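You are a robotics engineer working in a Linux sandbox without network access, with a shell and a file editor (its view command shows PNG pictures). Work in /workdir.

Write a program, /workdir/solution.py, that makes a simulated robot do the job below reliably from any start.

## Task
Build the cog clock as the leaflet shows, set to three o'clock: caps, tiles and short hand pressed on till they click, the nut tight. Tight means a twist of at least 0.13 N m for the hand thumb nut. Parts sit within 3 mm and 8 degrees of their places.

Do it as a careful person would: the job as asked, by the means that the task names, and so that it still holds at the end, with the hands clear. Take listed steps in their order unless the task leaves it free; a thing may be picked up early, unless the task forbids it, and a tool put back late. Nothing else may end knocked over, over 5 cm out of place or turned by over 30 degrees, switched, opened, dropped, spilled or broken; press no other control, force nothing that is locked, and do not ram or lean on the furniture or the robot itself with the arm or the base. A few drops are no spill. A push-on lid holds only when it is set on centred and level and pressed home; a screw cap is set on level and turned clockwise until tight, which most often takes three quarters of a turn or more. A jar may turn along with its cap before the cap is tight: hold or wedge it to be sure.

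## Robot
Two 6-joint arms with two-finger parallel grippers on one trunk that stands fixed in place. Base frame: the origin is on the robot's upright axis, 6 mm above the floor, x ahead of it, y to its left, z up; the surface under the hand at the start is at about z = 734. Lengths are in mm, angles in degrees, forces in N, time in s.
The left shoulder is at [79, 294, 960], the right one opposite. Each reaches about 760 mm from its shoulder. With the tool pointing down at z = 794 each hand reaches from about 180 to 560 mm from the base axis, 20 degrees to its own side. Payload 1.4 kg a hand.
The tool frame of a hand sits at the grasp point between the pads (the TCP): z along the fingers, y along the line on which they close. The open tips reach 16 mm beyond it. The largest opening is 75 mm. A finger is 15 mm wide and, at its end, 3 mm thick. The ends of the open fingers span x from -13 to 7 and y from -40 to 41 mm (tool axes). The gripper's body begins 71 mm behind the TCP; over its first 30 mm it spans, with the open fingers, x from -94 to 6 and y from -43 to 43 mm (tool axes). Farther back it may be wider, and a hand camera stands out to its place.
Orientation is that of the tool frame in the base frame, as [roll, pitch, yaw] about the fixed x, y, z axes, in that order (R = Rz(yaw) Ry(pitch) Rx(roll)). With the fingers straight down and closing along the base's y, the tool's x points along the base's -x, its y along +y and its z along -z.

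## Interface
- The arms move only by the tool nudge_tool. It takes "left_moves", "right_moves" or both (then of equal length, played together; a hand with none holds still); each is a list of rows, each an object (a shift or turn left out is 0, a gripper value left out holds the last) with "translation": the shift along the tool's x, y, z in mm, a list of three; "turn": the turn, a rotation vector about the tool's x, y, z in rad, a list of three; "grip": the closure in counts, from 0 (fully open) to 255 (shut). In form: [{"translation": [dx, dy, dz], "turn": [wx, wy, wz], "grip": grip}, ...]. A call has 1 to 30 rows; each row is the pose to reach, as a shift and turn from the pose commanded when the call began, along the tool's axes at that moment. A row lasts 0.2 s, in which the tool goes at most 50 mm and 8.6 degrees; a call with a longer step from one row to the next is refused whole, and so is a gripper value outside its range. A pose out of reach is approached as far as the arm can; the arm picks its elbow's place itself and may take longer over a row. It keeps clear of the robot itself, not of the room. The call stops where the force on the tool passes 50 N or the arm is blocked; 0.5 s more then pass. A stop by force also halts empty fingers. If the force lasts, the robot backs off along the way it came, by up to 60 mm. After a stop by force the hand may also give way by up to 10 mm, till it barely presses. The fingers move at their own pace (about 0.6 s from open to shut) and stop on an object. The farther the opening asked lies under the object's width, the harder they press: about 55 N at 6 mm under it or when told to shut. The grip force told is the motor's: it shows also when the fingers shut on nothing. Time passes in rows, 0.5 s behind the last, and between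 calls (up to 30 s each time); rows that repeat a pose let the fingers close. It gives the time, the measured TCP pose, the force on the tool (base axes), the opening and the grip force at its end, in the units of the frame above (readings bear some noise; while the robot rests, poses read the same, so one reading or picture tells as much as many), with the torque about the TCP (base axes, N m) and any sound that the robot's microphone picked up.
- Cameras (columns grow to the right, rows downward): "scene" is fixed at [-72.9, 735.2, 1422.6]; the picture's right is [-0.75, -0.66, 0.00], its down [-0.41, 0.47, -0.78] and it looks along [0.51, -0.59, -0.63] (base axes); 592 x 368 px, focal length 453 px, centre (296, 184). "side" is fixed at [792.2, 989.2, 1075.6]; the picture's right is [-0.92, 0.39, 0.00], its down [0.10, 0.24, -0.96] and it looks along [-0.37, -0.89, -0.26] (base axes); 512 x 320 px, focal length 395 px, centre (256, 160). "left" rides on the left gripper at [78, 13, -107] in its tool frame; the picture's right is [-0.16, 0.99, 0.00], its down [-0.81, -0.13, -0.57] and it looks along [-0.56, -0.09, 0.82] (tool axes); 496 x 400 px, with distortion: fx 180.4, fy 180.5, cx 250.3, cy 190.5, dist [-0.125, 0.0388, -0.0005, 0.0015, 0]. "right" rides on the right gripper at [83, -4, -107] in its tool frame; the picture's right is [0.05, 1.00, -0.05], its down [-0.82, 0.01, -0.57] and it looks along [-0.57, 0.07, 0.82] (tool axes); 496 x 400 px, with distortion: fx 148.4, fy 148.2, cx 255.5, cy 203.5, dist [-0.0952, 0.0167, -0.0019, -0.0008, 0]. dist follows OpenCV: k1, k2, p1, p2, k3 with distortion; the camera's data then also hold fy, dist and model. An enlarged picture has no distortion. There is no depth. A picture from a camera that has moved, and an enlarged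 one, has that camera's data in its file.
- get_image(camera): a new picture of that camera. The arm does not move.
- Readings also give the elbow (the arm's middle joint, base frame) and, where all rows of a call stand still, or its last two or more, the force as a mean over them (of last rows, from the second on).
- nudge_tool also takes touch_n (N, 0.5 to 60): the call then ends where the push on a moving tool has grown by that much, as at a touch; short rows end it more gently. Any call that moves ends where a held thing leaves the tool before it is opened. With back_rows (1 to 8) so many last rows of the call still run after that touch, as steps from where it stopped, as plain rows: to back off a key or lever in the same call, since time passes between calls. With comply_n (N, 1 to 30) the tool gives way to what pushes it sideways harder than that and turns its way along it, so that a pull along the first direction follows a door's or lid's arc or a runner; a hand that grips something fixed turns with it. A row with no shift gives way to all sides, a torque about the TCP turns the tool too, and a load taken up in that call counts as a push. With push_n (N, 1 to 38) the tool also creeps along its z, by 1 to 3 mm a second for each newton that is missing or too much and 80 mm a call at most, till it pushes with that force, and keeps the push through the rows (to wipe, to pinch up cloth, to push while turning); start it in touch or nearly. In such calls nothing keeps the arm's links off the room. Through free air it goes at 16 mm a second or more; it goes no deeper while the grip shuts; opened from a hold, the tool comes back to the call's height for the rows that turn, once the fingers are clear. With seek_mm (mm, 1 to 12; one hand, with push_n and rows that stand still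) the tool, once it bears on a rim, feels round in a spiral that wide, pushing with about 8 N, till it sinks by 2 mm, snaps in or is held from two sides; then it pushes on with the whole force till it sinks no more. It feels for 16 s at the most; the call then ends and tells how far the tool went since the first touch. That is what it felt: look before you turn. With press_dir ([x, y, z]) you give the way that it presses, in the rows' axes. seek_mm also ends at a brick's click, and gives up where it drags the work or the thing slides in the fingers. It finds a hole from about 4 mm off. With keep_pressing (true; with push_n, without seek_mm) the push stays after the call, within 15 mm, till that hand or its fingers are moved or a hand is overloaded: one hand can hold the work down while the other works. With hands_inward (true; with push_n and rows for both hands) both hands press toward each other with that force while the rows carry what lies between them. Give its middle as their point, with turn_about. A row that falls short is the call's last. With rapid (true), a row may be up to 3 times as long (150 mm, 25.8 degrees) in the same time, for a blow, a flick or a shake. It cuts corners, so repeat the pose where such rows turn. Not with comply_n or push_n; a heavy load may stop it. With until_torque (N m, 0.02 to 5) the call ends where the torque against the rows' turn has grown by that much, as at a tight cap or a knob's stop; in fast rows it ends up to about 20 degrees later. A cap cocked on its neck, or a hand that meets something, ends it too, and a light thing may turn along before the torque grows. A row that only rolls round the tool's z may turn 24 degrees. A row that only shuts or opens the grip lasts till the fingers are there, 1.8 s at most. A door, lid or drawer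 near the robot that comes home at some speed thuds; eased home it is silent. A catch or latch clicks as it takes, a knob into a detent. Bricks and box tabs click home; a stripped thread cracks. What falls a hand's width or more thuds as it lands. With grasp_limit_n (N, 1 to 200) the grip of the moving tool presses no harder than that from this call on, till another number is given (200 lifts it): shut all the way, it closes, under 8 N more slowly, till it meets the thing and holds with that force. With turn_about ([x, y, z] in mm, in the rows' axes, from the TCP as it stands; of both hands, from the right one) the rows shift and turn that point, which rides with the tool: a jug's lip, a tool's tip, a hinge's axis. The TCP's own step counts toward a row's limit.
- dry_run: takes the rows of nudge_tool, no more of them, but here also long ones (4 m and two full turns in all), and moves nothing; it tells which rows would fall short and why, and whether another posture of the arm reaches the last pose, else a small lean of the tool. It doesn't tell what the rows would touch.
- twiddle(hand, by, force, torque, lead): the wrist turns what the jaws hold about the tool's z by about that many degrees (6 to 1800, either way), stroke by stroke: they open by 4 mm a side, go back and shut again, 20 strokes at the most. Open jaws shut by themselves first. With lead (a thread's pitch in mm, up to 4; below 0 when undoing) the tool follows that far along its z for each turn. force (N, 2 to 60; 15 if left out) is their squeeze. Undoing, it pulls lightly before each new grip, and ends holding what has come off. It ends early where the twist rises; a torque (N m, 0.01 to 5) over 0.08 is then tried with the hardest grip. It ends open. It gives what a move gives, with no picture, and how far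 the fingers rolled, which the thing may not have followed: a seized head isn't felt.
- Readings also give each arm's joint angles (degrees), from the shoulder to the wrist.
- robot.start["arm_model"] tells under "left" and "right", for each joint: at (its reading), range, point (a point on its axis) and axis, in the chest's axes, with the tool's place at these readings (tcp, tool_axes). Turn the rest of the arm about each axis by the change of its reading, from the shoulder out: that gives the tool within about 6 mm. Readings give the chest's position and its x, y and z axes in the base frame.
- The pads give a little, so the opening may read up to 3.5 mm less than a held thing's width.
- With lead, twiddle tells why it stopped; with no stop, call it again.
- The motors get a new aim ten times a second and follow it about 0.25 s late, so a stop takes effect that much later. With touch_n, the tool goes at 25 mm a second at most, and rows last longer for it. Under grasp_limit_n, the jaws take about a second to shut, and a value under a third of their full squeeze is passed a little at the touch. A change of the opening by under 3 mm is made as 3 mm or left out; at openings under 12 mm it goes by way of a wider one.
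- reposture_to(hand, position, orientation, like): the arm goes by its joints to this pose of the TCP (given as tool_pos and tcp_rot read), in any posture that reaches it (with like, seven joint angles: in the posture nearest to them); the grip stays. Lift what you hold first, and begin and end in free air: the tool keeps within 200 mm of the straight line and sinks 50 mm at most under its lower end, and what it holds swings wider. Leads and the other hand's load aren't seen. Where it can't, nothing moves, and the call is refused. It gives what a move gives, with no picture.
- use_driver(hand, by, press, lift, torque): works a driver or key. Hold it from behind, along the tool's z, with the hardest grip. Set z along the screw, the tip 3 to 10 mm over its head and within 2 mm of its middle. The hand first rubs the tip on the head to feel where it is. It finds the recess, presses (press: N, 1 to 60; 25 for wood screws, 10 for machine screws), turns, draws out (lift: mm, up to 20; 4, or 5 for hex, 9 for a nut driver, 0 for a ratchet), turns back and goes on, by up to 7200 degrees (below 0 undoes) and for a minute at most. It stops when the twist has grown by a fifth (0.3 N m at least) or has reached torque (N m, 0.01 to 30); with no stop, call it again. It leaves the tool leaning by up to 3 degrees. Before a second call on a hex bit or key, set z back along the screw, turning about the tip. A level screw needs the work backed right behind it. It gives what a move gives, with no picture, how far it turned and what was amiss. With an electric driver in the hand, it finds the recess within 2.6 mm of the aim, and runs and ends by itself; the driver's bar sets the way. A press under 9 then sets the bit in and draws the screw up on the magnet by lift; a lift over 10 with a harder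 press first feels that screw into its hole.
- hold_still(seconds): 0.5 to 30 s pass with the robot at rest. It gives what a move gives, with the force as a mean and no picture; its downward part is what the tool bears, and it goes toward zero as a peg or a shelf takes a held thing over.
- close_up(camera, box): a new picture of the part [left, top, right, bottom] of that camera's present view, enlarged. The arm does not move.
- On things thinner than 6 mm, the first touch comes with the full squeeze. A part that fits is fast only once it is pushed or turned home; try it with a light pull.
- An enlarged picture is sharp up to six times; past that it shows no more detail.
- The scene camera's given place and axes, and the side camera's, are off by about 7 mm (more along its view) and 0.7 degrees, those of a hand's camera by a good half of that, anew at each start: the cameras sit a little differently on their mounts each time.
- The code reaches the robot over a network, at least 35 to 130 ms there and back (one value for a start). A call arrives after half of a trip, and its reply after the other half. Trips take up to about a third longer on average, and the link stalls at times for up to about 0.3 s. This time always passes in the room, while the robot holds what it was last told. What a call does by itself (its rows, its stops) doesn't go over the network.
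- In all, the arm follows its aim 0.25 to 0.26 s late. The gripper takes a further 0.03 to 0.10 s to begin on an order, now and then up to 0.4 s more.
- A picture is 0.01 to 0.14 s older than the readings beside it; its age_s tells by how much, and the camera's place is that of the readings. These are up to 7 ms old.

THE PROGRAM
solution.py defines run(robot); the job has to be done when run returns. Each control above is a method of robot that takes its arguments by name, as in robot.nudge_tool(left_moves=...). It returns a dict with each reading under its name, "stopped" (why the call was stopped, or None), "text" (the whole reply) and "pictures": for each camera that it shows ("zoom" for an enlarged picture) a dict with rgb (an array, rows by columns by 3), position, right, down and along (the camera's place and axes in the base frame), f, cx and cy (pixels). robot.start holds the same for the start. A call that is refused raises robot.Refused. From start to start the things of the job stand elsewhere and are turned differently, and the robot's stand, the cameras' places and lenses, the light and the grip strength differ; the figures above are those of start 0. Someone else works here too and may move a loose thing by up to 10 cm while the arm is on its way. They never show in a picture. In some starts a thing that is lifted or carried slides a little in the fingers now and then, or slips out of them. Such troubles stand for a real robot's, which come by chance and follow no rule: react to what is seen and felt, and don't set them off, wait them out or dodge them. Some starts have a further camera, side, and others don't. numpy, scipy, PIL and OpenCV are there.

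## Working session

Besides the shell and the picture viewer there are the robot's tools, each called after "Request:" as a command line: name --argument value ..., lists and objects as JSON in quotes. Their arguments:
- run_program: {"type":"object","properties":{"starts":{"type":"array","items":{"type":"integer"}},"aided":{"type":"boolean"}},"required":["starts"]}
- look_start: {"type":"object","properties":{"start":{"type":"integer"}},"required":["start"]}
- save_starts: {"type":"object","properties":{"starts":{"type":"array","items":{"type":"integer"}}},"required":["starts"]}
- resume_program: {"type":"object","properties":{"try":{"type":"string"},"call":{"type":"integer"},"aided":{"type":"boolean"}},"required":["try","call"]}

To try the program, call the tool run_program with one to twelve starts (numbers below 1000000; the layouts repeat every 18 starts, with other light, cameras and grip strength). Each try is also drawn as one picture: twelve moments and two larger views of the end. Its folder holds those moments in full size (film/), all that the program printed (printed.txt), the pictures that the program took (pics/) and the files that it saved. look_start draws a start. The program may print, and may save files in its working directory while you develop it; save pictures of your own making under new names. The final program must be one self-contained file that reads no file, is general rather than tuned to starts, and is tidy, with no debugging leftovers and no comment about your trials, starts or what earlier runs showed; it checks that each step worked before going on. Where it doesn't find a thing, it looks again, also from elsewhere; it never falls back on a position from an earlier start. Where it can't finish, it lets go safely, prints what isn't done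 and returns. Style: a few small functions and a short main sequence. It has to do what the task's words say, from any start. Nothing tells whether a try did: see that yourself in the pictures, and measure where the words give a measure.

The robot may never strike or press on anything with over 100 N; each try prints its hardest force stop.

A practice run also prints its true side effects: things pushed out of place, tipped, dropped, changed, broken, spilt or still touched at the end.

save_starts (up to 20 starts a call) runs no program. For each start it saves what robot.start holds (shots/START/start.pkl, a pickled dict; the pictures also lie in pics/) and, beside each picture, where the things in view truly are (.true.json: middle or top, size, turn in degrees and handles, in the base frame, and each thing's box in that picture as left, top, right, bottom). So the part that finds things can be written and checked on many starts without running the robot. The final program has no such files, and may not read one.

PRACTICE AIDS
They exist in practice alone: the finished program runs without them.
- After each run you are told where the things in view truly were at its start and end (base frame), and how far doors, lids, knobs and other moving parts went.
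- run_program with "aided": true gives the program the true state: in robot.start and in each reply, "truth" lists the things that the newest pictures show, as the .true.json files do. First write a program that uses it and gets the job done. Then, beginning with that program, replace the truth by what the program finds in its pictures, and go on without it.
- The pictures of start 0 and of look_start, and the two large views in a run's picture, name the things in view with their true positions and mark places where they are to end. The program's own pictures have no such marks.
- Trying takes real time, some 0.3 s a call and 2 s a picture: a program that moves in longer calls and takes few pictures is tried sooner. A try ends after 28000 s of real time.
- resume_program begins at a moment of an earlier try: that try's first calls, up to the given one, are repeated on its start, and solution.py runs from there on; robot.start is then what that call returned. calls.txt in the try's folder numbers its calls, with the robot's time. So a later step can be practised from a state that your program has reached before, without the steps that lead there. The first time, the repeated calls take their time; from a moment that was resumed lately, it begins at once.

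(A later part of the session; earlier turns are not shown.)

```bash
cd /workdir && sed -n 915,1312p solution.py
```

```text
# ---------------------------------------------------------------- finding the panel and the arms' errors

def sight_panel(view, guess, turns):
    """The panel at its nominal size, fitted to a picture from a rough guess, or None."""
    for span in (50, 12):
        guess = fit_rim(view, guess, 114, span)
    quality, pose = match(view, NOMINAL_PANEL, [guess @ turn(by * Z) for by in turns], 6, grain=1.5)
    return pose if quality > .35 else None


def darkest_disc(view, height):
    places = np.dstack([*np.mgrid[150:800:5, -400:500:5], np.full((130, 180), height)])
    pixels = view.project(places)
    seen, light = np.float32(sample(view.clear, pixels)), np.log(sample(view.smooth, pixels).mean(2) + 30)
    radius = norm(np.dstack(np.mgrid[-170:171:5, -170:171:5]))
    inside, around = (cv2.filter2D(seen * light, -1, zone) / (cv2.filter2D(seen, -1, zone) + 1)
                      for zone in np.float32([radius < 105, abs(radius - 150) < 15]))
    return places.reshape(-1, 3)[(seen * (places[..., 0] > 330) * (around - inside)).argmax()]


def find_panel(arm):
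    """Looks for a dark disc from one place after another."""
    for spot in np.array([(400, 100), (380, 260), (340, -30), (450, 180)]):
        arm.travel(at((*spot, 970), tool_attitude(arm.linkage.heading(spot), 15)))
        centre = darkest_disc(arm.look(apply(arm.pose, (0, 0, 200)), 300), 777)
        pose = sight_panel(arm.look(centre, 190), at(centre, turn(-90 * Z)), range(-30, 31, 2))
        if pose is not None:
            return level(pose)
    raise Setback("the clock panel is nowhere to be seen")


def spread(arm, poses, count):
    """Some of the poses, as unlike each other in their joint angles as can be."""
    angles = arm.linkage.solve(poses)[0] * [3, 1, 1, 1, 2, .5]
    chosen = [0]
    while len(chosen) < count:
        chosen.append(norm(angles[:, None] - angles[chosen]).min(1).argmax())
    return poses[sorted(chosen, key=lambda index: angles[index, 5])]


def find_fingers(arm):
    """Sets the camera's place on the hand by where it sees the fingertips."""
    view = arm.look(apply(arm.pose, 2 * Z), 48)
    view.pose, view.clear[3:-3, 3:-3] = arm.bracket, 1
    guesses = [shift(depth * arm.bracket[:3, 2]) for depth in range(-12, 13, 3)]
    quality, pose = match(view, fingers_shape(arm.jaws), guesses, 12, doubt=(.3, .3, 6), grain=.5)
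    return quality, inverse(pose) @ arm.bracket


def gather_sightings(arm, bench):
    """Pairs of joint readings and the camera's pose over the panel; the best view of the fingers sets the mount."""
    sightings, mounts = [], []
    poses = np.concatenate([arm.viewpoints(bench.panel[:3, 3], distance)[:50] for distance in (250, 350)])
    for pose in spread(arm, poses, 8):
        arm.travel(pose, jaws=55)
        view = arm.look(bench.panel[:3, 3], 175)
        panel = sight_panel(view, bench.panel, range(-14, 15, 2))
        if len(mounts) < 3:
            mounts.append(find_fingers(arm))
        if panel is not None:
            sightings.append((arm.linkage.angles(view.pose @ inverse(arm.mount)), inverse(panel) @ view.pose))
    if len(sightings) < 4:
        raise Setback(f"the {arm.side} camera does not make out the panel")
    arm.mount = max(mounts, key=lambda hit: hit[0])[1]
    return sightings


def calibrate(arms, bench):
    """Finds the joints' offsets, the cameras' mounts and the panel's pose and size that explain all sightings."""
    bench.set_out(find_panel(arms[0]), 1.)
    sightings = [gather_sightings(arm, bench) for arm in arms]

    def unpack(x):
        panel = shift(x[:3]) @ bench.panel @ turn(x[3] * Z)
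        return panel, .96 + x[4], [(own[:6], turn(own[6:]) @ arm.mount) for arm, own in zip(arms, x[5:].reshape(2, 9))]

    def misfit(x):
        panel, scale, errors = unpack(x)
        rows = [x / np.r_[50, 50, 50, 20, .04, np.tile([1, 1, 1, 3, 3, 3, .4, .4, .4], 2)]]
        for arm, (offsets, mount), pairs in zip(arms, errors, sightings):
            for angles, camera in pairs:
                seen = panel @ at(camera[:3, 3] * scale, camera) @ inverse(mount)
                error = inverse(arm.linkage.forward(angles + offsets)) @ seen
                rows += [error[:3, 3] / .8, turn_of(error) / .25]
        return np.concatenate(rows)

    panel, scale, errors = unpack(least_squares(misfit, np.zeros(23), loss="soft_l1", x_scale="jac").x)
    bench.set_out(panel, scale)
    for arm, (offsets, mount) in zip(arms, errors):
        arm.offsets, arm.mount = offsets, mount


# ---------------------------------------------------------------- finding the parts

SURE = .32  # the least merit of a match that is believed; less will do for cogs and caps, which little else mimics


def attitudes(part, thorough):
    """Ways in which the part may lie, grouped by slant; a cog's or a hand's turn about its own axis is found later."""
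    upright = [SPINS[::9] if part.kind == "tile" else SPINS[:1]]
    if not thorough:
        return upright
    if part.hub:
        return upright + [SPINS[::20] @ turn(by * X) for by in (11, 24)]
    if part.kind == "tile":
        return upright + [SPINS[::9] @ turn(180 * X)] + [
            np.vstack([SPINS[::6] @ turn(by * axis) for axis in (X, Y, -X, -Y)]) for by in (18, 33, 48, 90)]
    return upright + [SPINS[::9] @ turn(by * X) for by in (30, 60, 90, 135, 180)[:3 if part.kind == "nut" else 5]]


def rate(view, part, quality, pose):
    """A match, marked down for a wrong colour, a slant, or a nut without its hole: (merit, pose, part)."""
    off_colour = max(abs(view.warmth(apply(pose, part.middle)) - part.warmth) - .3, 0)
    if part.kind == "nut" and tilt(pose) < 35:
        quality -= np.clip(.33 - view.quality(part.shape.turned_part(4), pose), 0, .15)
    return quality - .6 * off_colour - .07 * (tilt(pose) > 6), pose, part


def recognise(view, part, spot, thorough):
    hits = []
    for group in attitudes(part, thorough):
        guesses = [at(spot, attitude) @ shift(-part.middle) for attitude in group]
        if part.hub:
            hubs = [match(view, part.hub, [guess], 30, (1, 1, 6), tries=1 if thorough else 2)[1] for guess in guesses]
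            guesses = [view.spin(part.shape, hub) for hub in hubs]
        doubt, tries = ((8, 8, 10), 4) if thorough else ((.7, 8, 10), 1 if part.hub else 3)
        hits.append(rate(view, part, *match(view, part.shape, guesses, 2 if part.hub else 22, doubt, .7, tries)))
    return max(hits, key=lambda hit: hit[0])


def identify(view, bench, spot, thorough, expected=()):
    """Takes note of the loose part that lies at a point, unless a better match for it is known elsewhere."""
    loose = sorted((part for part in bench.parts[::-1] if not part.done), key=lambda part: -part.trust)
    loose = {part.name.split(" at ")[0]: part for part in loose}.values()
    eye = view.pose[:3, 3]
    taken = [apply(part.pose, part.middle) - eye for part in bench.parts if part.pose is not None]

    def free(hit):
        ray = unit(apply(hit[1], hit[2].middle) - eye)
        return all(norm(np.cross(ray, place)) > 11 for place in taken)

    def best_of(hits):
        return max(filter(free, hits), default=(0, None, None),
                   key=lambda hit: hit[0] + .12 * bool(hit[2].hub) + .05 * (hit[2].pose is None))

    hits = [*expected] + [recognise(view, part, spot, False) for part in loose]
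    merit, _, likeliest = best_of(hits)
    hits += [recognise(view, part, spot, True) for part in loose
             if merit < .5 and (thorough and part.pose is None or part is likeliest and merit > .2)]
    merit, pose, part = best_of(hits)
    if part and merit > max(part.trust, SURE - .05 * (thorough and part.kind in ("cog", "cap"))):
        part.pose, part.trust = pose, merit


def busy_spots(view, centre, radius):
    """Pixels where edges of many directions meet, unlike wood grain and straight borders; the nearest first."""
    steps = np.arange(-radius, radius)
    places = centre + steps[:, None, None] * X + steps[:, None] * Y
    pixels = view.project(places)
    colour = cv2.GaussianBlur(np.log(sample(view.image, pixels) + 20), (0, 0), 1)
    slopes = np.gradient(colour, axis=0) + 1j * np.gradient(colour, axis=1)
    doubled = (slopes ** 2).sum(2) * cv2.erode(sample(view.clear, pixels), np.ones((9, 9)))
    doubled = np.dstack([doubled.real, doubled.imag]) / (abs(doubled)[..., None] + .1 ** 2)
    business = cv2.GaussianBlur(norm(doubled), (0, 0), 7) - norm(cv2.GaussianBlur(doubled, (0, 0), 7))
    peaks = (business == cv2.dilate(business, np.ones((31, 31)))) & (business > .05) & (norm(places - centre) < radius)
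    return pixels[peaks][np.argsort(norm(places[peaks] - centre))]


def find_mat(views, bench):
    """Sets the mat's edges by the lighter border that runs along them."""
    for side, axis in np.ndindex(2, 2):
        outward = np.arange(*((280, 440), (122, 200))[axis])
        local = ((2 * side - 1) * outward[:, None] * (X, Y)[axis]
                 + np.linspace(-1, 1, 70)[:, None, None] * (130 * Y, 330 * X)[axis])
        points, rise = apply(bench.mat_pose, local), np.zeros(len(outward) - 4)
        for view in views:
            pixels = view.project(points)
            light = np.log(sample(view.smooth, pixels).mean(2) + 10)
            seen = sample(view.clear, pixels).all(1) & (norm(points - view.pose[:3, 3]) < 450).all(1)
            rise += np.clip(light[seen, 4:] - light[seen, :-4], -.15, .15).sum(0)
        first = (rise >= rise.max() / 2).argmax()
        bench.mat[side, axis] = (2 * side - 1) * (outward[first + rise[first:first + 7].argmax()] + 2 + MAT_BORDER)


def scan(arms, centre, wanted, effort):
    """Looks down on a stretch of the bench for the wanted parts; with more effort, from a less usual side."""
    arm = min(arms, key=lambda arm: norm(centre - arm.linkage.points[0]))
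    bench, poses = arm.bench, arm.viewpoints(centre, 290)
    if len(poses) == 0:
        return []
    arm.travel(poses[min(25 * (effort // 2), len(poses) - 1)], jaws=0)
    wide = arm.look(centre, 200)
    for pixel in busy_spots(wide, centre + 5 * Z, 160):
        spot, above = (wide.on_level(pixel, pose[2, 3] + 5) for pose in (bench.mat_pose, bench.panel))
        on_panel = norm(above - bench.panel[:3, 3]) < PANEL_RADIUS
        spot, (x, y) = above if on_panel else spot, abs(bench.local(spot))
        known = [wide.project(apply(part.pose, part.points)) for part in bench.parts
                 if part.pose is not None and not part.done]
        if all(part.pose is not None for part in wanted):
            break
        if on_panel and (effort == 0 or wanted[0].last_seen is None):
            continue
        if x < 520 and y < 230 + 20 * effort and all(norm(pixels - pixel).min() > 7 for pixels in known):
            identify(arm.look(spot, 75), bench, spot, effort > 0)
    return [wide]


def stretches(bench):
    """The middles of stretches that cover the bench, in a line from its right to its left."""
    return apply(bench.mat_pose, [(x, y * (-1) ** column * (1 if x else 1.4), 0)
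                                  for column, x in enumerate((330, 170, 0, -170, -330)) for y in (-115, 115)])


def survey(arms, bench):
    """Looks over the whole bench, taking no loose part's place for granted."""
    for part in bench.parts:
        if not part.done:
            part.pose, part.trust = None, 0
    find_mat([view for centre in stretches(bench) for view in scan(arms, centre, bench.parts, 0)], bench)


def search(arms, part):
    """Looks for a part where it was last seen, and then everywhere."""
    bench, centres = arms[0].bench, list(stretches(arms[0].bench))
    if part.last_seen is not None:
        near = np.r_[part.last_seen[:2], bench.mat_pose[2, 3]]
        centres = sorted([near] + centres, key=lambda centre: norm(centre - near))
    for _ in range(2):
        for effort, centre in itertools.product((1, 2), centres):
            scan(arms, centre, [part], effort)
            if part.pose is not None:
                return
        survey(arms, bench)
    if part.pose is None:
        raise Failure(f"the {part.name} is nowhere to be seen")


# ---------------------------------------------------------------- choosing grips

def tumbled(part):
    return part.pose is not None and tilt(part.pose) > 55


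def grips(part, any_way=False):
    """Poses of the tool in the part's frame, by heading and form, with the fingertips just above its foot."""
    def grip(heading, lean, x):
        if any_way:
            return shift(part.middle) @ tool_attitude(heading, lean) @ shift(-x, 0, 1 - FINGERTIP)
        rise = part.collar + max(np.subtract((5, -8), x) * np.sin(np.radians(lean)))
        rise += 1.5 * (part.kind == "hand" and closes_poorly(part, tool_attitude(heading)))
        return shift(rise * Z) @ tool_attitude(heading, lean) @ shift(-x, 0, -FINGERTIP)

    if any_way:
        forms = [(lean, -1) for lean in range(-180, 180, 5)]
    else:
        forms = [(lean, min(lean / 8 - 1, 4)) for lean in range(-40, 61, 5)] + [(lean, -6) for lean in (-15, -5, 5)]
    return np.array([[grip(heading, *form) for form in forms] for heading in part.headings])


def closes_poorly(part, grip):
    """Whether the jaws close along a hand's blade, or along the panel's rim, where they let it tip under a tile."""
    return abs(grip[..., :3, 1] @ part.poor_closing) > .6


def width(part, grip):
    return part.sides[abs(grip[..., :2, 1]).argmax(-1)]


def strain(arm, tools):
    """How awkward each pose of the tool is for the arm; infinite where it cannot be had."""
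    angles, margin = arm.linkage.solve(tools.reshape(-1, 4, 4))
    lean = angle(-tools[..., 2, :3].reshape(-1, 3), np.array([.14, 0, 1]))
    cost = (lean / 20) ** 2 + (np.maximum(55 - angles[:, 2], 0) / 16) ** 2 + (angles[:, 5] / 120) ** 2
    return np.where((margin > 2) & (lean < 50), cost + 4 / np.maximum(margin, 1), np.inf).reshape(tools.shape[:-2])


def trouble(arm, part, pose, holds):
    """The strain of each grip with the part at this pose, and the lack of room for it."""
    tools, widths, bench = pose @ holds, width(part, holds), arm.bench
    cost = strain(arm, tools) + 1.3 * closes_poorly(part, holds)
    for margin, most in ((-3, 6), (1.5, np.inf), (6, 1)):
        relief = bench.relief(margin, part)
        for size in np.unique(widths):
            some = (widths == size) & (cost < np.inf)
            lack = np.maximum(-bench.headroom(relief, hand_points(size + PLAY, arm.mount), tools[some]), 0)
            cost[some] += np.minimum((lack / 3) ** 2, most)
    return cost


def seating_trouble(arm, part, holds):
    cost = 2 * trouble(arm, part, arm.bench.panel @ part.seat, holds)
    return cost.min(0) if part.round else cost


def resting_lean(holds):
    """The tool's lean for setting the part down, upright or else on its side, and how unwelcome that is."""
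    lean = np.degrees(np.arctan2(-holds[..., 2, 0], -holds[..., 2, 2]))
    on_side = abs(lean - 7) > 78
    lean = lean - 90 * np.sign(lean) * on_side
    return np.clip(lean, -33, 47), ((lean - np.clip(lean, -33, 47)) / 12) ** 2 + 14 * on_side


def lying(bench, part):
    """The part's pose, raised where it was seen a little below the ground."""
    points = apply(part.pose, part.points)
    return shift(np.clip((bench.ground(points) - points[:, 2]).max(), 0, 6) * Z) @ part.pose


def choose_grip(arms, part, detour):
    """The best arm and grip, whether it also suits the seat, and the least trouble that any grip would give."""
    holds, pose, plans, least = grips(part, tumbled(part)), lying(arms[0].bench, part), [], np.inf
    seatings = [np.array(99.) if tumbled(part) else seating_trouble(arm, part, holds) for arm in arms]
    by_stages = min(seating.min() for seating in seatings) + detour + resting_lean(holds)[1]
    off_centre = np.maximum(((holds[..., :3, 3] - part.middle) * holds[..., :3, 0]).sum(-1) - 1, 0)
    for arm, seating in zip(arms, seatings):
        direct = (seating < by_stages) & (not tumbled(part))
        taking = trouble(arm, part, pose, holds) + (off_centre / 5) ** 2
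        for missed in part.missed:
            taking += 8 * np.exp(4 * (((pose @ holds) * missed)[..., :3, :3].sum((-1, -2)) - 3))
        costs = taking + np.where(direct, seating, by_stages)
        best = np.unravel_index(costs.argmin(), costs.shape)
        plans.append((costs[best], arm, holds[best], direct[best]))
        least = min(least, taking.min())
    return *min(plans, key=lambda plan: plan[0])[1:], least


def touches(arm, point):
    """Poses of the tool with its shut fingertips at a point."""
    heading = arm.linkage.heading(point)
    return np.array([shift(point) @ tool_attitude(heading + swerve, lean) @ turn(roll * Z) @ shift(-FINGERTIP * Z)
                     for swerve in range(-40, 41, 20) for lean in range(10, 60, 6) for roll in range(-90, 91, 30)])


def choose_drag(arm, part):
    """The best way to draw the part to where it is easier to take: (trouble, first pose of the tool, shift)."""
    bench, holds, pose = arm.bench, grips(part, tumbled(part)), lying(arm.bench, part)
    top = np.r_[apply(pose, part.middle)[:2], apply(pose, part.points)[:, 2].max()]
    relief, hand, tools = bench.relief(6, part), hand_points(0, arm.mount), touches(arm, top)
    tools[:, 2, 3] = top[2] - (tools[:, 2, :3] @ hand.T).min(1)
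    tools, plans = tools[strain(arm, tools) < np.inf], [(np.inf, None, None)]
    for step in np.vstack([circle(30, 12), circle(70, 12)]) @ bench.mat_pose[:3, :2].T if len(tools) else []:
        way = np.array([shift(share * step) for share in np.linspace(0, 1, 5)])
        on_a_level = abs(bench.headroom(relief, part.points, way[2:] @ pose)).max() < 5
        if on_a_level and bench.inset(top + step) > (20 if bench.inset(top) > -5 else bench.inset(top) - 1):
            lack = np.maximum(-np.min([bench.headroom(relief, hand, place @ tools) for place in way], 0), 0)
            costs = strain(arm, way[:, None] @ tools).max(0) / 2 + (lack / 2) ** 2
            taking = trouble(arm, part, way[-1] @ pose, holds).min()
            plans.append((costs.min() + taking, tools[costs.argmin()], step))
    return min(plans, key=lambda plan: plan[0])


def choose_seat(arm):
    """The held part's pose on the panel; a round one is turned as suits the arm."""
    part, spins = arm.part, SPINS[::3] if arm.part.round else SPINS[:1]
    costs = trouble(arm, part, arm.bench.panel @ part.seat, spins @ inverse(arm.hold))
    return part.seat @ spins[costs.argmin()], costs.min()


def choose_rest(arms, arm):
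    """A pose of the tool that sets the held part on the mat where it is easily taken again for its seat."""
    part, bench, holds = arm.part, arm.bench, grips(arm.part)
    carried = apply(arm.hold, part.points[::2])
    points = np.vstack([hand_points(arm.opening + PLAY, arm.mount), carried])
    attitude = tool_attitude(0, resting_lean(inverse(arm.hold))[0])
    above = shift(*-apply(attitude @ arm.hold, part.middle)[:2], -apply(attitude, points)[:, 2].min()) @ attitude
    spots = apply(bench.mat_pose, [(x, y, 0) for x in range(-320, 321, 20) for y in range(-140, 141, 20)])
    spots = spots[(bench.inset(spots) > 30) & (norm(spots - bench.panel[:3, 3]) > PANEL_RADIUS + 40)]
    places = (np.array([shift(spot) for spot in spots])[:, None] @ SPINS[::10]).reshape(-1, 4, 4)
    onward = []
    for taker in arms:
        seating = np.broadcast_to(seating_trouble(taker, part, holds), holds.shape[:2]).ravel()
        best = seating.argsort(kind="stable")[:24:3] if part.round else seating.argsort()[:6]
        tools = (places @ level(above @ arm.hold))[:, None] @ holds.reshape(-1, 4, 4)[best]
        onward.append((strain(taker, tools) + seating[best]).min(1))
    costs = strain(arm, places @ above) + np.min(onward, 0)
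    best = costs.argsort()[:800]
    tools, costs = places[best] @ above, costs[best]
    for margin, weight in ((8, 10), (20, 2), (32, .4)):
        costs += weight * np.clip(-bench.headroom(bench.relief(margin, part), points, tools) - .5, 0, 2)
    return tools[costs.argmin()]


def choose_prop(arm, tool):
    """A pose in which the other hand bears on the panel over a foot, well clear of this one; None if there is none."""
    other, bench = arm.partner, arm.bench
    points, busy = hand_points(0, other.mount), KDTree(apply(tool, hand_points(arm.opening + PLAY, arm.mount)))
    feet = apply(bench.panel, [on_dial(hour + 1.5, 104 * bench.scale)[:3, 3] for hour in range(0, 12, 3)])
    on_its_side = sorted(feet, key=lambda foot: -foot[1] * other.linkage.points[0, 1])[:2]
    foot = max(on_its_side, key=lambda foot: norm(foot - tool[:3, 3]))
    poses = touches(other, foot)
    lack = -bench.headroom(bench.relief(3), points, poses)
    poses[:, 2, 3] += lack
    gaps = np.array([busy.query(apply(pose, points[::20]))[0].min() for pose in poses])
    costs = strain(other, poses) + (160 / (gaps + 1)) ** 2 + (lack / 4) ** 2
    return poses[costs.argmin()] if costs.min() < 25 and norm(foot - tool[:3, 3]) > 120 else None


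# ---------------------------------------------------------------- taking parts and setting them down
```

```bash
cd /workdir && sed -n 1312,1778p solution.py
```

```text
# ---------------------------------------------------------------- taking parts and setting them down

def squared(part, hold):
    """The part's pose in the hand once the pads have centred it and turned it flush."""
    across = hold[1, :3] * [1, 1, 0]
    if part.kind == "tile":
        across = across * (abs(across) == abs(across).max())
    attitude = swing(hold[:3, :3] @ unit(across), Y) @ hold
    return at(apply(hold, part.middle) * [1, 0, 1], attitude) @ shift(-part.middle)


def alike(part, pose, other):
    """The pose; a round part's is turned about its axis to come nearest to the other."""
    poses = pose @ (SPINS if part.round else SPINS[:1])
    return poses[(poses * other)[:, :3, :3].sum((1, 2)).argmax()]


def check_grasp(arm):
    if arm.part and arm.opening < 1:
        part, arm.part = arm.part, None
        part.lose(arm.pose @ arm.hold)
        raise Setback(f"the {part.name} is not in the fingers")


def find_slipped(view, part, tool, hold):
    """The best match for a part that has tipped or slid in the fingers, marked down by how far: (merit, pose)."""
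    pads = (FINGERTIP - 3) * Z
    guesses = [tool @ shift(pads) @ turn(tip * Y) @ shift(-pads) @ hold for tip in range(-42, 43, 7)]
    guesses += [view.spin(part.shape, view.slide(part.hub, guess, 6, .5)[0][1]) for guess in guesses if part.hub]
    quality, pose = match(view, part.shape, guesses, 5, (4, 4, 2), grain=.5, tries=5)
    change = inverse(tool @ hold) @ pose
    return (quality > .33) * (quality - .06 - .03 * norm(change[:3, 3]) - .003 * tilt(change)), pose


def sight_held(arm, reaches=(2,)):
    """Measures how the part sits in the fingers, unless it is hidden, and returns the picture."""
    check_grasp(arm)
    part, hits = arm.part, [(0, None)]
    view = arm.look(apply(arm.pose @ arm.hold, part.middle), part.radius + 16)
    tool = view.pose @ inverse(arm.mount)
    shape, in_sight = arm.bench.unhidden(view, part.shape, tool @ arm.hold)
    guesses = [tool @ arm.hold @ turn(by * Z) for by in (range(-15, 16, 5) if part.kind == "hand" else [0])]
    for reach in reaches if in_sight > .5 else []:
        quality, pose = match(view, shape, guesses, reach, (1, 2, .3), grain=.35, tries=3)
        hits.append((quality - .03 * (reach - 2), pose))
    if in_sight > .8 and all(quality < .42 for quality, _ in hits):
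        hits.append(find_slipped(view, part, tool, arm.hold))
    quality, pose = max(hits, key=lambda hit: hit[0])
    on_pin = norm((tool @ arm.hold - arm.bench.panel @ part.seat)[:3, 3]) < part.pin
    if quality > (.25 if on_pin else .13):
        arm.hold = inverse(tool) @ pose
    elif in_sight > .8 and not on_pin:
        raise Setback(f"the {part.name} does not sit right in the fingers")
    return view


def look_closely(arm, part):
    """Finds a loose part anew from just above it; its pose is None afterwards if it was not made out."""
    before = part.pose
    part.lose(before)
    view = arm.look(part.last_seen, part.radius + 25)
    expected = rate(view, part, *match(view, part.shape, [before], 18, (2, 4, 8)))
    identify(view, arm.bench, part.last_seen, True, [expected])


def drag(arm, part, tool, step):
    """Draws a part along under the shut fingertips, unless it turns out to lie elsewhere."""
    planned = apply(lying(arm.bench, part), part.middle)
    arm.travel(shift(20 * Z) @ tool, jaws=0)
    look_closely(arm, part)
    error = 0 * Z if part.pose is None else apply(part.pose, part.middle) - planned
    if norm(error) < 12:
        touch = shift(error + 2 * Z) @ tool
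        arm.play(paced([arm.aim, shift(10 * Z) @ touch, touch], 4))
        arm.creep(touch)
        arm.play(paced([shift(offset) @ arm.aim for offset in (0 * Z, -6 * Z, step - 6 * Z, step + 20 * Z)], 4))
        part.lose(shift(planned + step))
        part.missed.clear()


def drag_clear(arms, part, taking):
    """Draws a part that is hard to get at to a better place, and tells whether there is one."""
    arm = min(arms, key=lambda arm: norm(part.pose[:3, 3] - arm.linkage.points[0]))
    cost, tool, step = choose_drag(arm, part)
    if cost < taking - 1:
        drag(arm, part, tool, step)
    return cost < taking - 1


def approach(arms, part, detour):
    """Brings a hand over the part and makes sure of it from close by: (arm, tool pose, whether it suits the seat)."""
    for attempt in range(5):
        just_seen = part.pose is None and attempt > 1
        if part.pose is None:
            search(arms, part)
        arm, grip, direct, taking = choose_grip(arms, part, detour)
        if taking > 9 and attempt < 2 and drag_clear(arms, part, taking):
            continue
        before = part.pose
        if taking == np.inf:
            part.lose(before)
            raise Setback(f"the {part.name} is out of reach")
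        arm.travel(shift(24 * Z) @ before @ grip, jaws=width(part, grip) + PLAY)
        look_closely(arm, part)
        if part.pose is None and just_seen:
            part.pose = before
        if part.pose is not None:
            change = inverse(before) @ alike(part, part.pose, before)
            if norm(change[:3, 3]) < 20 and norm(turn_of(change)) < 10:
                return arm, before @ change @ grip, direct
    raise Setback(f"the {part.name} is hard to make out")


def lifting(arm):
    """The way up for a part just taken; one that lies close to the panel is first drawn away from it."""
    out = arm.bench.way_out(apply(arm.pose @ arm.hold, arm.part.points))
    if not out.any():
        return paced([arm.aim, shift(18 * Z) @ arm.aim], 10)
    return paced([shift(step) @ arm.aim for step in (0 * Z, 5 * Z, out + 7 * Z, out + 18 * Z)], 5)


def pick(arm, part, goal):
    """Shuts the fingers gently on the part, and hard only once they have found its width."""
    arm.play(paced([arm.aim, shift(14 * Z) @ goal], 8) + paced([shift(14 * Z) @ goal, shift(-Z) @ goal], 5))
    arm.creep(goal)
    arm.grip(0, grasp_limit_n=12)
    arm.hold = squared(part, inverse(arm.pose) @ part.pose)
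    part.lose(part.pose)
    if not -4 < arm.opening - width(part, inverse(arm.hold)) < 2.5:
        part.missed.append(goal)
        let_go(arm, width(part, inverse(arm.hold)))
        raise Setback(f"the fingers have missed the {part.name}")
    arm.part = part
    arm.play([arm.aim] * 2 + lifting(arm), grasp_limit_n=200)
    sight_held(arm, (2, 5))


def let_go(arm, size=None):
    if arm.part:
        arm.part.lose(arm.pose @ arm.hold)
    arm.part = None
    arm.grip(min((size or arm.opening) + PLAY, WIDEST), grasp_limit_n=200)
    arm.glide(shift(22 * Z) @ arm.aim, 8)


def set_down(arms, arm):
    """Puts the held part on the mat, from where it can be taken with a better grip or by the other hand."""
    part, goal = arm.part, choose_rest(arms, arm)
    arm.travel(shift(8 * Z) @ goal)
    arm.play(paced([arm.aim, shift(-3 * Z) @ goal], 3) + [shift(depth * Z) @ goal for depth in (-3, -1)])
    check_grasp(arm)
    pose = arm.pose @ arm.hold
    let_go(arm)
    part.pose = level(pose) if tilt(pose) < 35 else None


# ---------------------------------------------------------------- putting parts on the panel

def match_panel(view, bench, pose):
    """The panel's pose, sought ever farther from the expected one, or None."""
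    shape = bench.dial()
    hits = [match(view, shape, [pose @ turn(by * Z) for by in (-2, 0, 2)], 10, (1.5, 1.5, 4), tries=1)]
    if hits[0][0] < .38:
        steps = itertools.product(range(-10, 11, 5), range(-10, 11, 5), (-5, 0, 5))
        hits.append(match(view, shape, [shift(step) @ pose for step in steps], 4, (1.5, 1.5, 4), tries=6))
    if all(quality < .3 for quality, _ in hits):
        rough = pose
        for span in (40, 12):
            rough = fit_rim(view, rough, 114 * bench.scale, span)
        guesses = np.array([guess @ turn(by * Z) for guess in (pose, rough) for by in range(-14, 15, 2)])
        for by in (0, 30, -30, -60):
            quality, found = match(view, shape, guesses @ turn(by * Z), 6, (2, 2, 5))
            hits.append((quality - (.12 if by else .08), found))
    merit, pose = max(hits, key=lambda hit: hit[0])
    return pose if merit > .2 and tilt(pose) < 6 else None


def follow_panel(arm):
    """Rises and looks round for a panel that has been moved."""
    bench, centre = arm.bench, arm.bench.panel[:3, 3]
    arm.glide(shift(60 * Z) @ arm.aim)
    for choice in (0, 0, 20, 40):
        for viewpoint in arm.viewpoints(centre, 330)[choice:choice + 1]:
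            arm.travel(viewpoint)
            centre = darkest_disc(arm.look(centre, 350), centre[2])
            pose = match_panel(arm.look(centre, 170), bench, at(centre, bench.panel))
            if pose is not None:
                return bench.move_panel(pose)


def track_panel(arm, *closer):
    """The panel's pose as this hand sees it now; closer pictures sharpen it."""
    bench = arm.bench
    views = [arm.look(bench.panel[:3, 3], 150), *closer]
    for view in views if arm.part else []:
        view.cover(apply(arm.pose @ arm.hold, arm.part.points))
    pose = match_panel(views[0], bench, bench.panel)
    if pose is None:
        follow_panel(arm)
        raise Setback("the panel was not to be seen at its place")
    pose = fit(views, bench.dial(), pose, (1, 1, 3), (4, 2))
    bench.move_panel(pose)
    return pose


def sight_seat(arm, seat):
    """Where the seat is, and where the held part is from there."""
    panel = track_panel(arm, sight_held(arm))
    place = alike(arm.part, panel @ seat, arm.pose @ arm.hold)
    return place, (inverse(place) @ arm.pose @ arm.hold)[:3, 3]


def hover(arm, seat, settle):
    """Brings the held part over its pin, and tells where the seat is and where the part is from there."""
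    for _ in range(3):
        arm.travel(arm.bench.panel @ seat @ shift((arm.part.pin + 7) * Z) @ inverse(arm.hold), settle=settle)
        place, error = sight_seat(arm, seat)
        if norm(error[:2]) < 15:
            return place, error
    raise Setback(f"the {arm.part.name} does not come over its pin")


def thread_on(arm, seat):
    """Works the held part down its pin until it rests, and returns the tool's pose for the part fully home."""
    part, misses, beside = arm.part, 0, True
    rests_at = 5.5 if part.kind == "nut" else 3.6 if part.clicks else 2.5
    while misses < 8:
        if beside:
            (place, error), bias, arm.bench.clicked = hover(arm, seat, misses > 0), np.zeros(2), False
        height = error[2] if error[2] < part.pin - 1.5 and not beside else part.pin
        aside = bias + polar(min(max(misses - 1, 0), 2.5), 2.4 * misses)[0]
        start, end = (place @ shift(*aside, z) @ inverse(arm.hold) for z in (height + 2, max(height - 7, -1)))
        arm.play(paced([arm.aim, start], 4) + arm.stirred(start, end))
        if part.clicks and arm.bench.clicked:
            return arm.pose
        place, error = sight_seat(arm, seat)
        if error[2] < rests_at and norm(error[:2]) < 3.5:
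            return place @ inverse(arm.hold)
        beside = norm(error[:2]) > 5 or not arm.order_known
        if beside or error[2] > height - 2:
            bias = .5 * error[:2] if height < part.pin - 4 else np.clip(bias - .5 * error[:2], -3, 3)
            misses += 1
    raise Setback(f"the {part.name} does not go onto its pin")


def hold_down(arm, tool):
    """Sets the other hand on the panel, if it can get there, so that a press near the rim does not tip it."""
    other, prop = arm.partner, choose_prop(arm, tool)
    if prop is None:
        return
    other.parked = False
    with contextlib.suppress(Setback):
        other.cross(shift(16 * Z) @ prop, jaws=0)
        other.glide(shift(-2 * Z) @ prop, 4)
        other.glide(other.loaded(shift(-2 * Z) @ prop, -12 * Z), 3)
    if not other.order_known:
        other.park()


def press(arm, home):
    """Pushes straight down, harder and harder, until it clicks; the orders follow the arm as its joints give."""
    for force in (12, 22, 29, 33, 36, 39, 42, 44, 44):
        if arm.bench.clicked or arm.reply["stopped"] or norm(arm.force) > 40:
            break
        goal = arm.loaded(home if force < 30 else arm.pose, -force * Z)
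        arm.play([between(arm.aim, goal, share) for share in (.35, .7, 1)])
    arm.play([between(arm.aim, home, share) for share in (.35, .7, 1)])


def press_from_above(arms, part):
    """Presses on the part's top with the fingertips; they straddle the spindle where it stands in the way."""
    top, panel = apply(part.pose, 2 * part.middle), arms[0].bench.panel
    tools = np.array([shift(top) @ tool_attitude(heading, lean) @ shift(-min(lean / 2, 4), 0, -FINGERTIP)
                      for heading in range(0, 360, 10) for lean in range(0, 55, 5)])
    arm = min(arms, key=lambda arm: strain(arm, tools).min() - (top - panel[:3, 3]) @ unit(arm.linkage.points[0]) / 8)
    tool = inverse(panel) @ tools[strain(arm, tools).argmin()]
    arm.travel(panel @ shift(max(part.pin - 4, 8) * Z) @ tool, jaws=12 if part.hub else 0, settle=True)
    home = track_panel(arm) @ tool
    if part.kind == "tile":
        hold_down(arm, home)
    arm.glide(shift(2 * Z) @ home, 4)
    arm.creep(shift(3 * Z) @ home)
    arm.glide(shift(-4 * Z) @ arm.aim, 2)
    press(arm, home)
    arm.glide(shift(25 * Z) @ home)
    confirm(arm, part, part.pose)


def sight_seated(arm, part, pose):
    """How well the part is seen at its seat, and its pose from there."""
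    place = track_panel(arm) @ part.seat
    pose = at(place[:3, 3], level(pose))
    guesses = [pose @ turn(by * Z) @ turn(droop * Y) for by in (-12, -6, -3, 0, 3, 6, 12)
               for droop in ((0, 5, 10) if part.kind == "hand" else (0,))]
    view = arm.look(apply(pose, part.middle), part.radius + 20)
    shape, in_sight = arm.bench.unhidden(view, part.shape, pose)
    quality, pose = match(view, shape, guesses, 6, (2, 4, 2), grain=.5, tries=9) if in_sight > .7 else (0, pose)
    return quality, inverse(place) @ pose


def confirm(arm, part, pose):
    """Checks that the part sits squarely on its pin with the fingers off it, and notes how high."""
    arm.partner.park()
    quality, error = sight_seated(arm, part, pose)
    if quality < .25 or norm(error[:2, 3]) > 3:
        for viewpoint in arm.viewpoints(pose[:3, 3], 260)[:1]:
            arm.travel(viewpoint)
            quality, error = sight_seated(arm, part, pose)
    askew = quality > .2 and not part.round and abs(turn_of(error)[2]) > 5 + 3 * arm.bench.clicked
    if askew or not arm.bench.clicked and (quality < .2 or norm(error[:2, 3]) > 4):
        part.lose(arm.bench.panel @ part.seat @ error)
        raise Setback(f"the {part.name} does not sit squarely on its pin")
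    part.proud = error[2, 3]


def mount(arm, seat):
    part = arm.part
    home = thread_on(arm, seat)
    if part.kind == "tile" and closes_poorly(part, inverse(arm.hold)) and not arm.bench.clicked:
        hold_down(arm, home)
    if part.clicks:
        press(arm, home)
    pose = arm.pose @ arm.hold
    let_go(arm)
    confirm(arm, part, pose)
    part.pose, part.done = arm.bench.panel @ part.seat, True
    for _ in range(3):
        if part.clicks and not arm.bench.clicked:
            press_from_above([arm, arm.partner], part)
    if part.clicks and not arm.bench.clicked:
        print(f"No click was heard from the {part.name}.")


def build_in(arms, part):
    """Fetches the part and puts it on its pin, starting afresh after each setback."""
    for attempt in range(12):
        try:
            for arm in arms:
                check_grasp(arm)
                if arm.part:
                    set_down(arms, arm)
            arm, goal, direct = approach(arms, part, 4 + 2 * attempt)
            pick(arm, part, goal)
            seat, cost = choose_seat(arm)
            if direct and cost < 8 + attempt:
                return mount(arm, seat)
        except Setback as setback:
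            print(f"Trying again: {setback}.")
            if part.done:
                part.lose(part.pose)
    raise Setback(f"the {part.name} could not be put on")


# ---------------------------------------------------------------- the nut

PITCH = .7  # mm for each turn
TIGHT = .26  # N m over the arm's own friction: well past the 0.13 asked for, and short of turning the panel


def nut_grip(panel, nut, heading, lean, rise):
    """The tool's pose round the nut, with the fingertips so high over its seat."""
    centre = apply(panel @ nut.seat, (rise + (5 - lean / 12) * np.sin(np.radians(lean))) * Z)
    return at(centre, swing(Z, panel[:3, 2]) @ tool_attitude(heading, lean)) @ shift(-lean / 12, 0, -FINGERTIP)


def choose_stroke(arms, nut):
    """The arm, lean and headings, in clockwise order, for the longest easy stroke about the spindle."""
    plans = []
    for arm, lean, half in itertools.product(arms, range(5, 40, 5), (32, 48, 64)):
        headings = arm.linkage.heading(nut.pose[:3, 3]) + np.arange(half, -half - 1, -8)
        tools = np.array([nut_grip(arm.bench.panel, nut, heading, lean, 5) for heading in headings])
        plans.append((strain(arm, tools).max() + 120 / half, arm, lean, headings))
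    return min(plans, key=lambda plan: plan[0])[1:]


def ready_stroke(arm, nut, origin, headings, lean, rise):
    """Steers the open fingers round the nut, a little aside if the panel has wandered, and returns a stroke's poses."""
    for look in range(7):
        panel = track_panel(arm)
        stroke = np.array([nut_grip(panel, nut, heading, lean, rise) for heading in headings])
        across = stroke[0, :3, 1]
        stroke[:, :3, 3] += across * np.clip(.25 * (origin - panel)[:3, 3] @ across, -2, 2)
        error = norm(apply(arm.pose - stroke[0], FINGERTIP * Z))
        if error < 1.4 + .15 * look:
            return stroke
        if look == 0:
            arm.glide(stroke[0], 5)
        elif error > 4:
            arm.play(paced([arm.aim, shift(14 * Z) @ arm.pose, shift(14 * Z) @ stroke[0], stroke[0]], 5))
        arm.creep(stroke[0])
    raise Setback("the fingers do not get round the nut")


def turn_nut(arm, stroke, twists):
    """Makes one stroke, bearing on the panel and in small steps once the twist rises; tells whether it came tight."""
    idle, rises, done, tight = min(np.median(twists), .15), [0], 1, False
    while done < len(stroke) and not (tight or arm.reply["stopped"]):
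        count = 1 if done == 1 or max(twists[-4:]) > idle + .1 else 3
        arm.play([arm.loaded(pose, -15 * Z) for pose in stroke[done:done + count]])
        twists.append(arm.twist(arm.bench.panel[:3, 3]))
        rises.append(twists[-1] - idle)
        done, tight = min(done + count, len(stroke)), np.mean(rises[-2:]) > TIGHT
    arm.play([between(arm.aim, stroke[done - 1], .6)])
    arm.play([arm.aim, *stroke[done - 1::-1], stroke[0], stroke[0]], arm.opening + PLAY + 2)
    return tight or np.median(rises) > .65 * TIGHT


def screw_down(arms, nut):
    """Turns the nut, gripping it above the long hand's hub, until it has come tight in two strokes running."""
    arm, lean, headings = choose_stroke(arms, nut)
    twists, outcomes, misses, arm.bench.clicked = [.08], [], 0, False
    arm.travel(nut_grip(arm.bench.panel, nut, headings[0], lean, 22), jaws=nut.sides[0] + PLAY)
    origin = track_panel(arm)
    while sum(outcomes[-2:]) < 2 and misses < 4 and (turns := len(outcomes) * np.ptp(headings) / 360) < 10:
        rise = 3 + .85 * np.clip(nut.proud + .3 - PITCH * turns, 0, 4) - .4 * misses
        stroke = ready_stroke(arm, nut, origin, headings, lean, rise)
        arm.grip(0)
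        if arm.opening > nut.sides[0] / 2:
            outcomes.append(turn_nut(arm, stroke, twists))
        else:
            misses += 1
            arm.grip(nut.sides[0] + PLAY)
    let_go(arm)
    confirm(arm, nut, nut.pose)
    if sum(outcomes[-2:]) < 2 or nut.proud > 2.2:
        raise Setback("the nut is not yet down tight")


def tighten(arms, nut):
    for _ in range(5):
        try:
            if not nut.done:
                build_in(arms, nut)
            return screw_down(arms, nut)
        except Setback as setback:
            print(f"Trying again: {setback}.")
    raise Setback("the nut could not be screwed down")


# ---------------------------------------------------------------- the job

def withdraw(arms):
    for arm in sorted(arms, key=lambda arm: arm.parked):
        for _ in range(3):
            try:
                check_grasp(arm)
                if arm.part:
                    set_down(arms, arm)
                arm.park()
            except (Setback, arm.robot.Refused) as setback:
                print(f"While withdrawing: {setback}.")


def run(robot):
    bench = Bench()
    left, right = arms = [Arm(robot, side, bench) for side in ("left", "right")]
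    left.partner, right.partner = right, left
    try:
        calibrate(arms, bench)
        survey(arms, bench)
        for part in bench.parts:
            build_in(arms, part)
        tighten(arms, bench.parts[-1])
    except (Failure, robot.Refused) as failure:
        missing = [part.name for part in bench.parts if not part.done]
        print(f"Not done: {failure}. The nut is not tight; still to be put on: {', '.join(missing) or 'nothing'}.")
    withdraw(arms)
```

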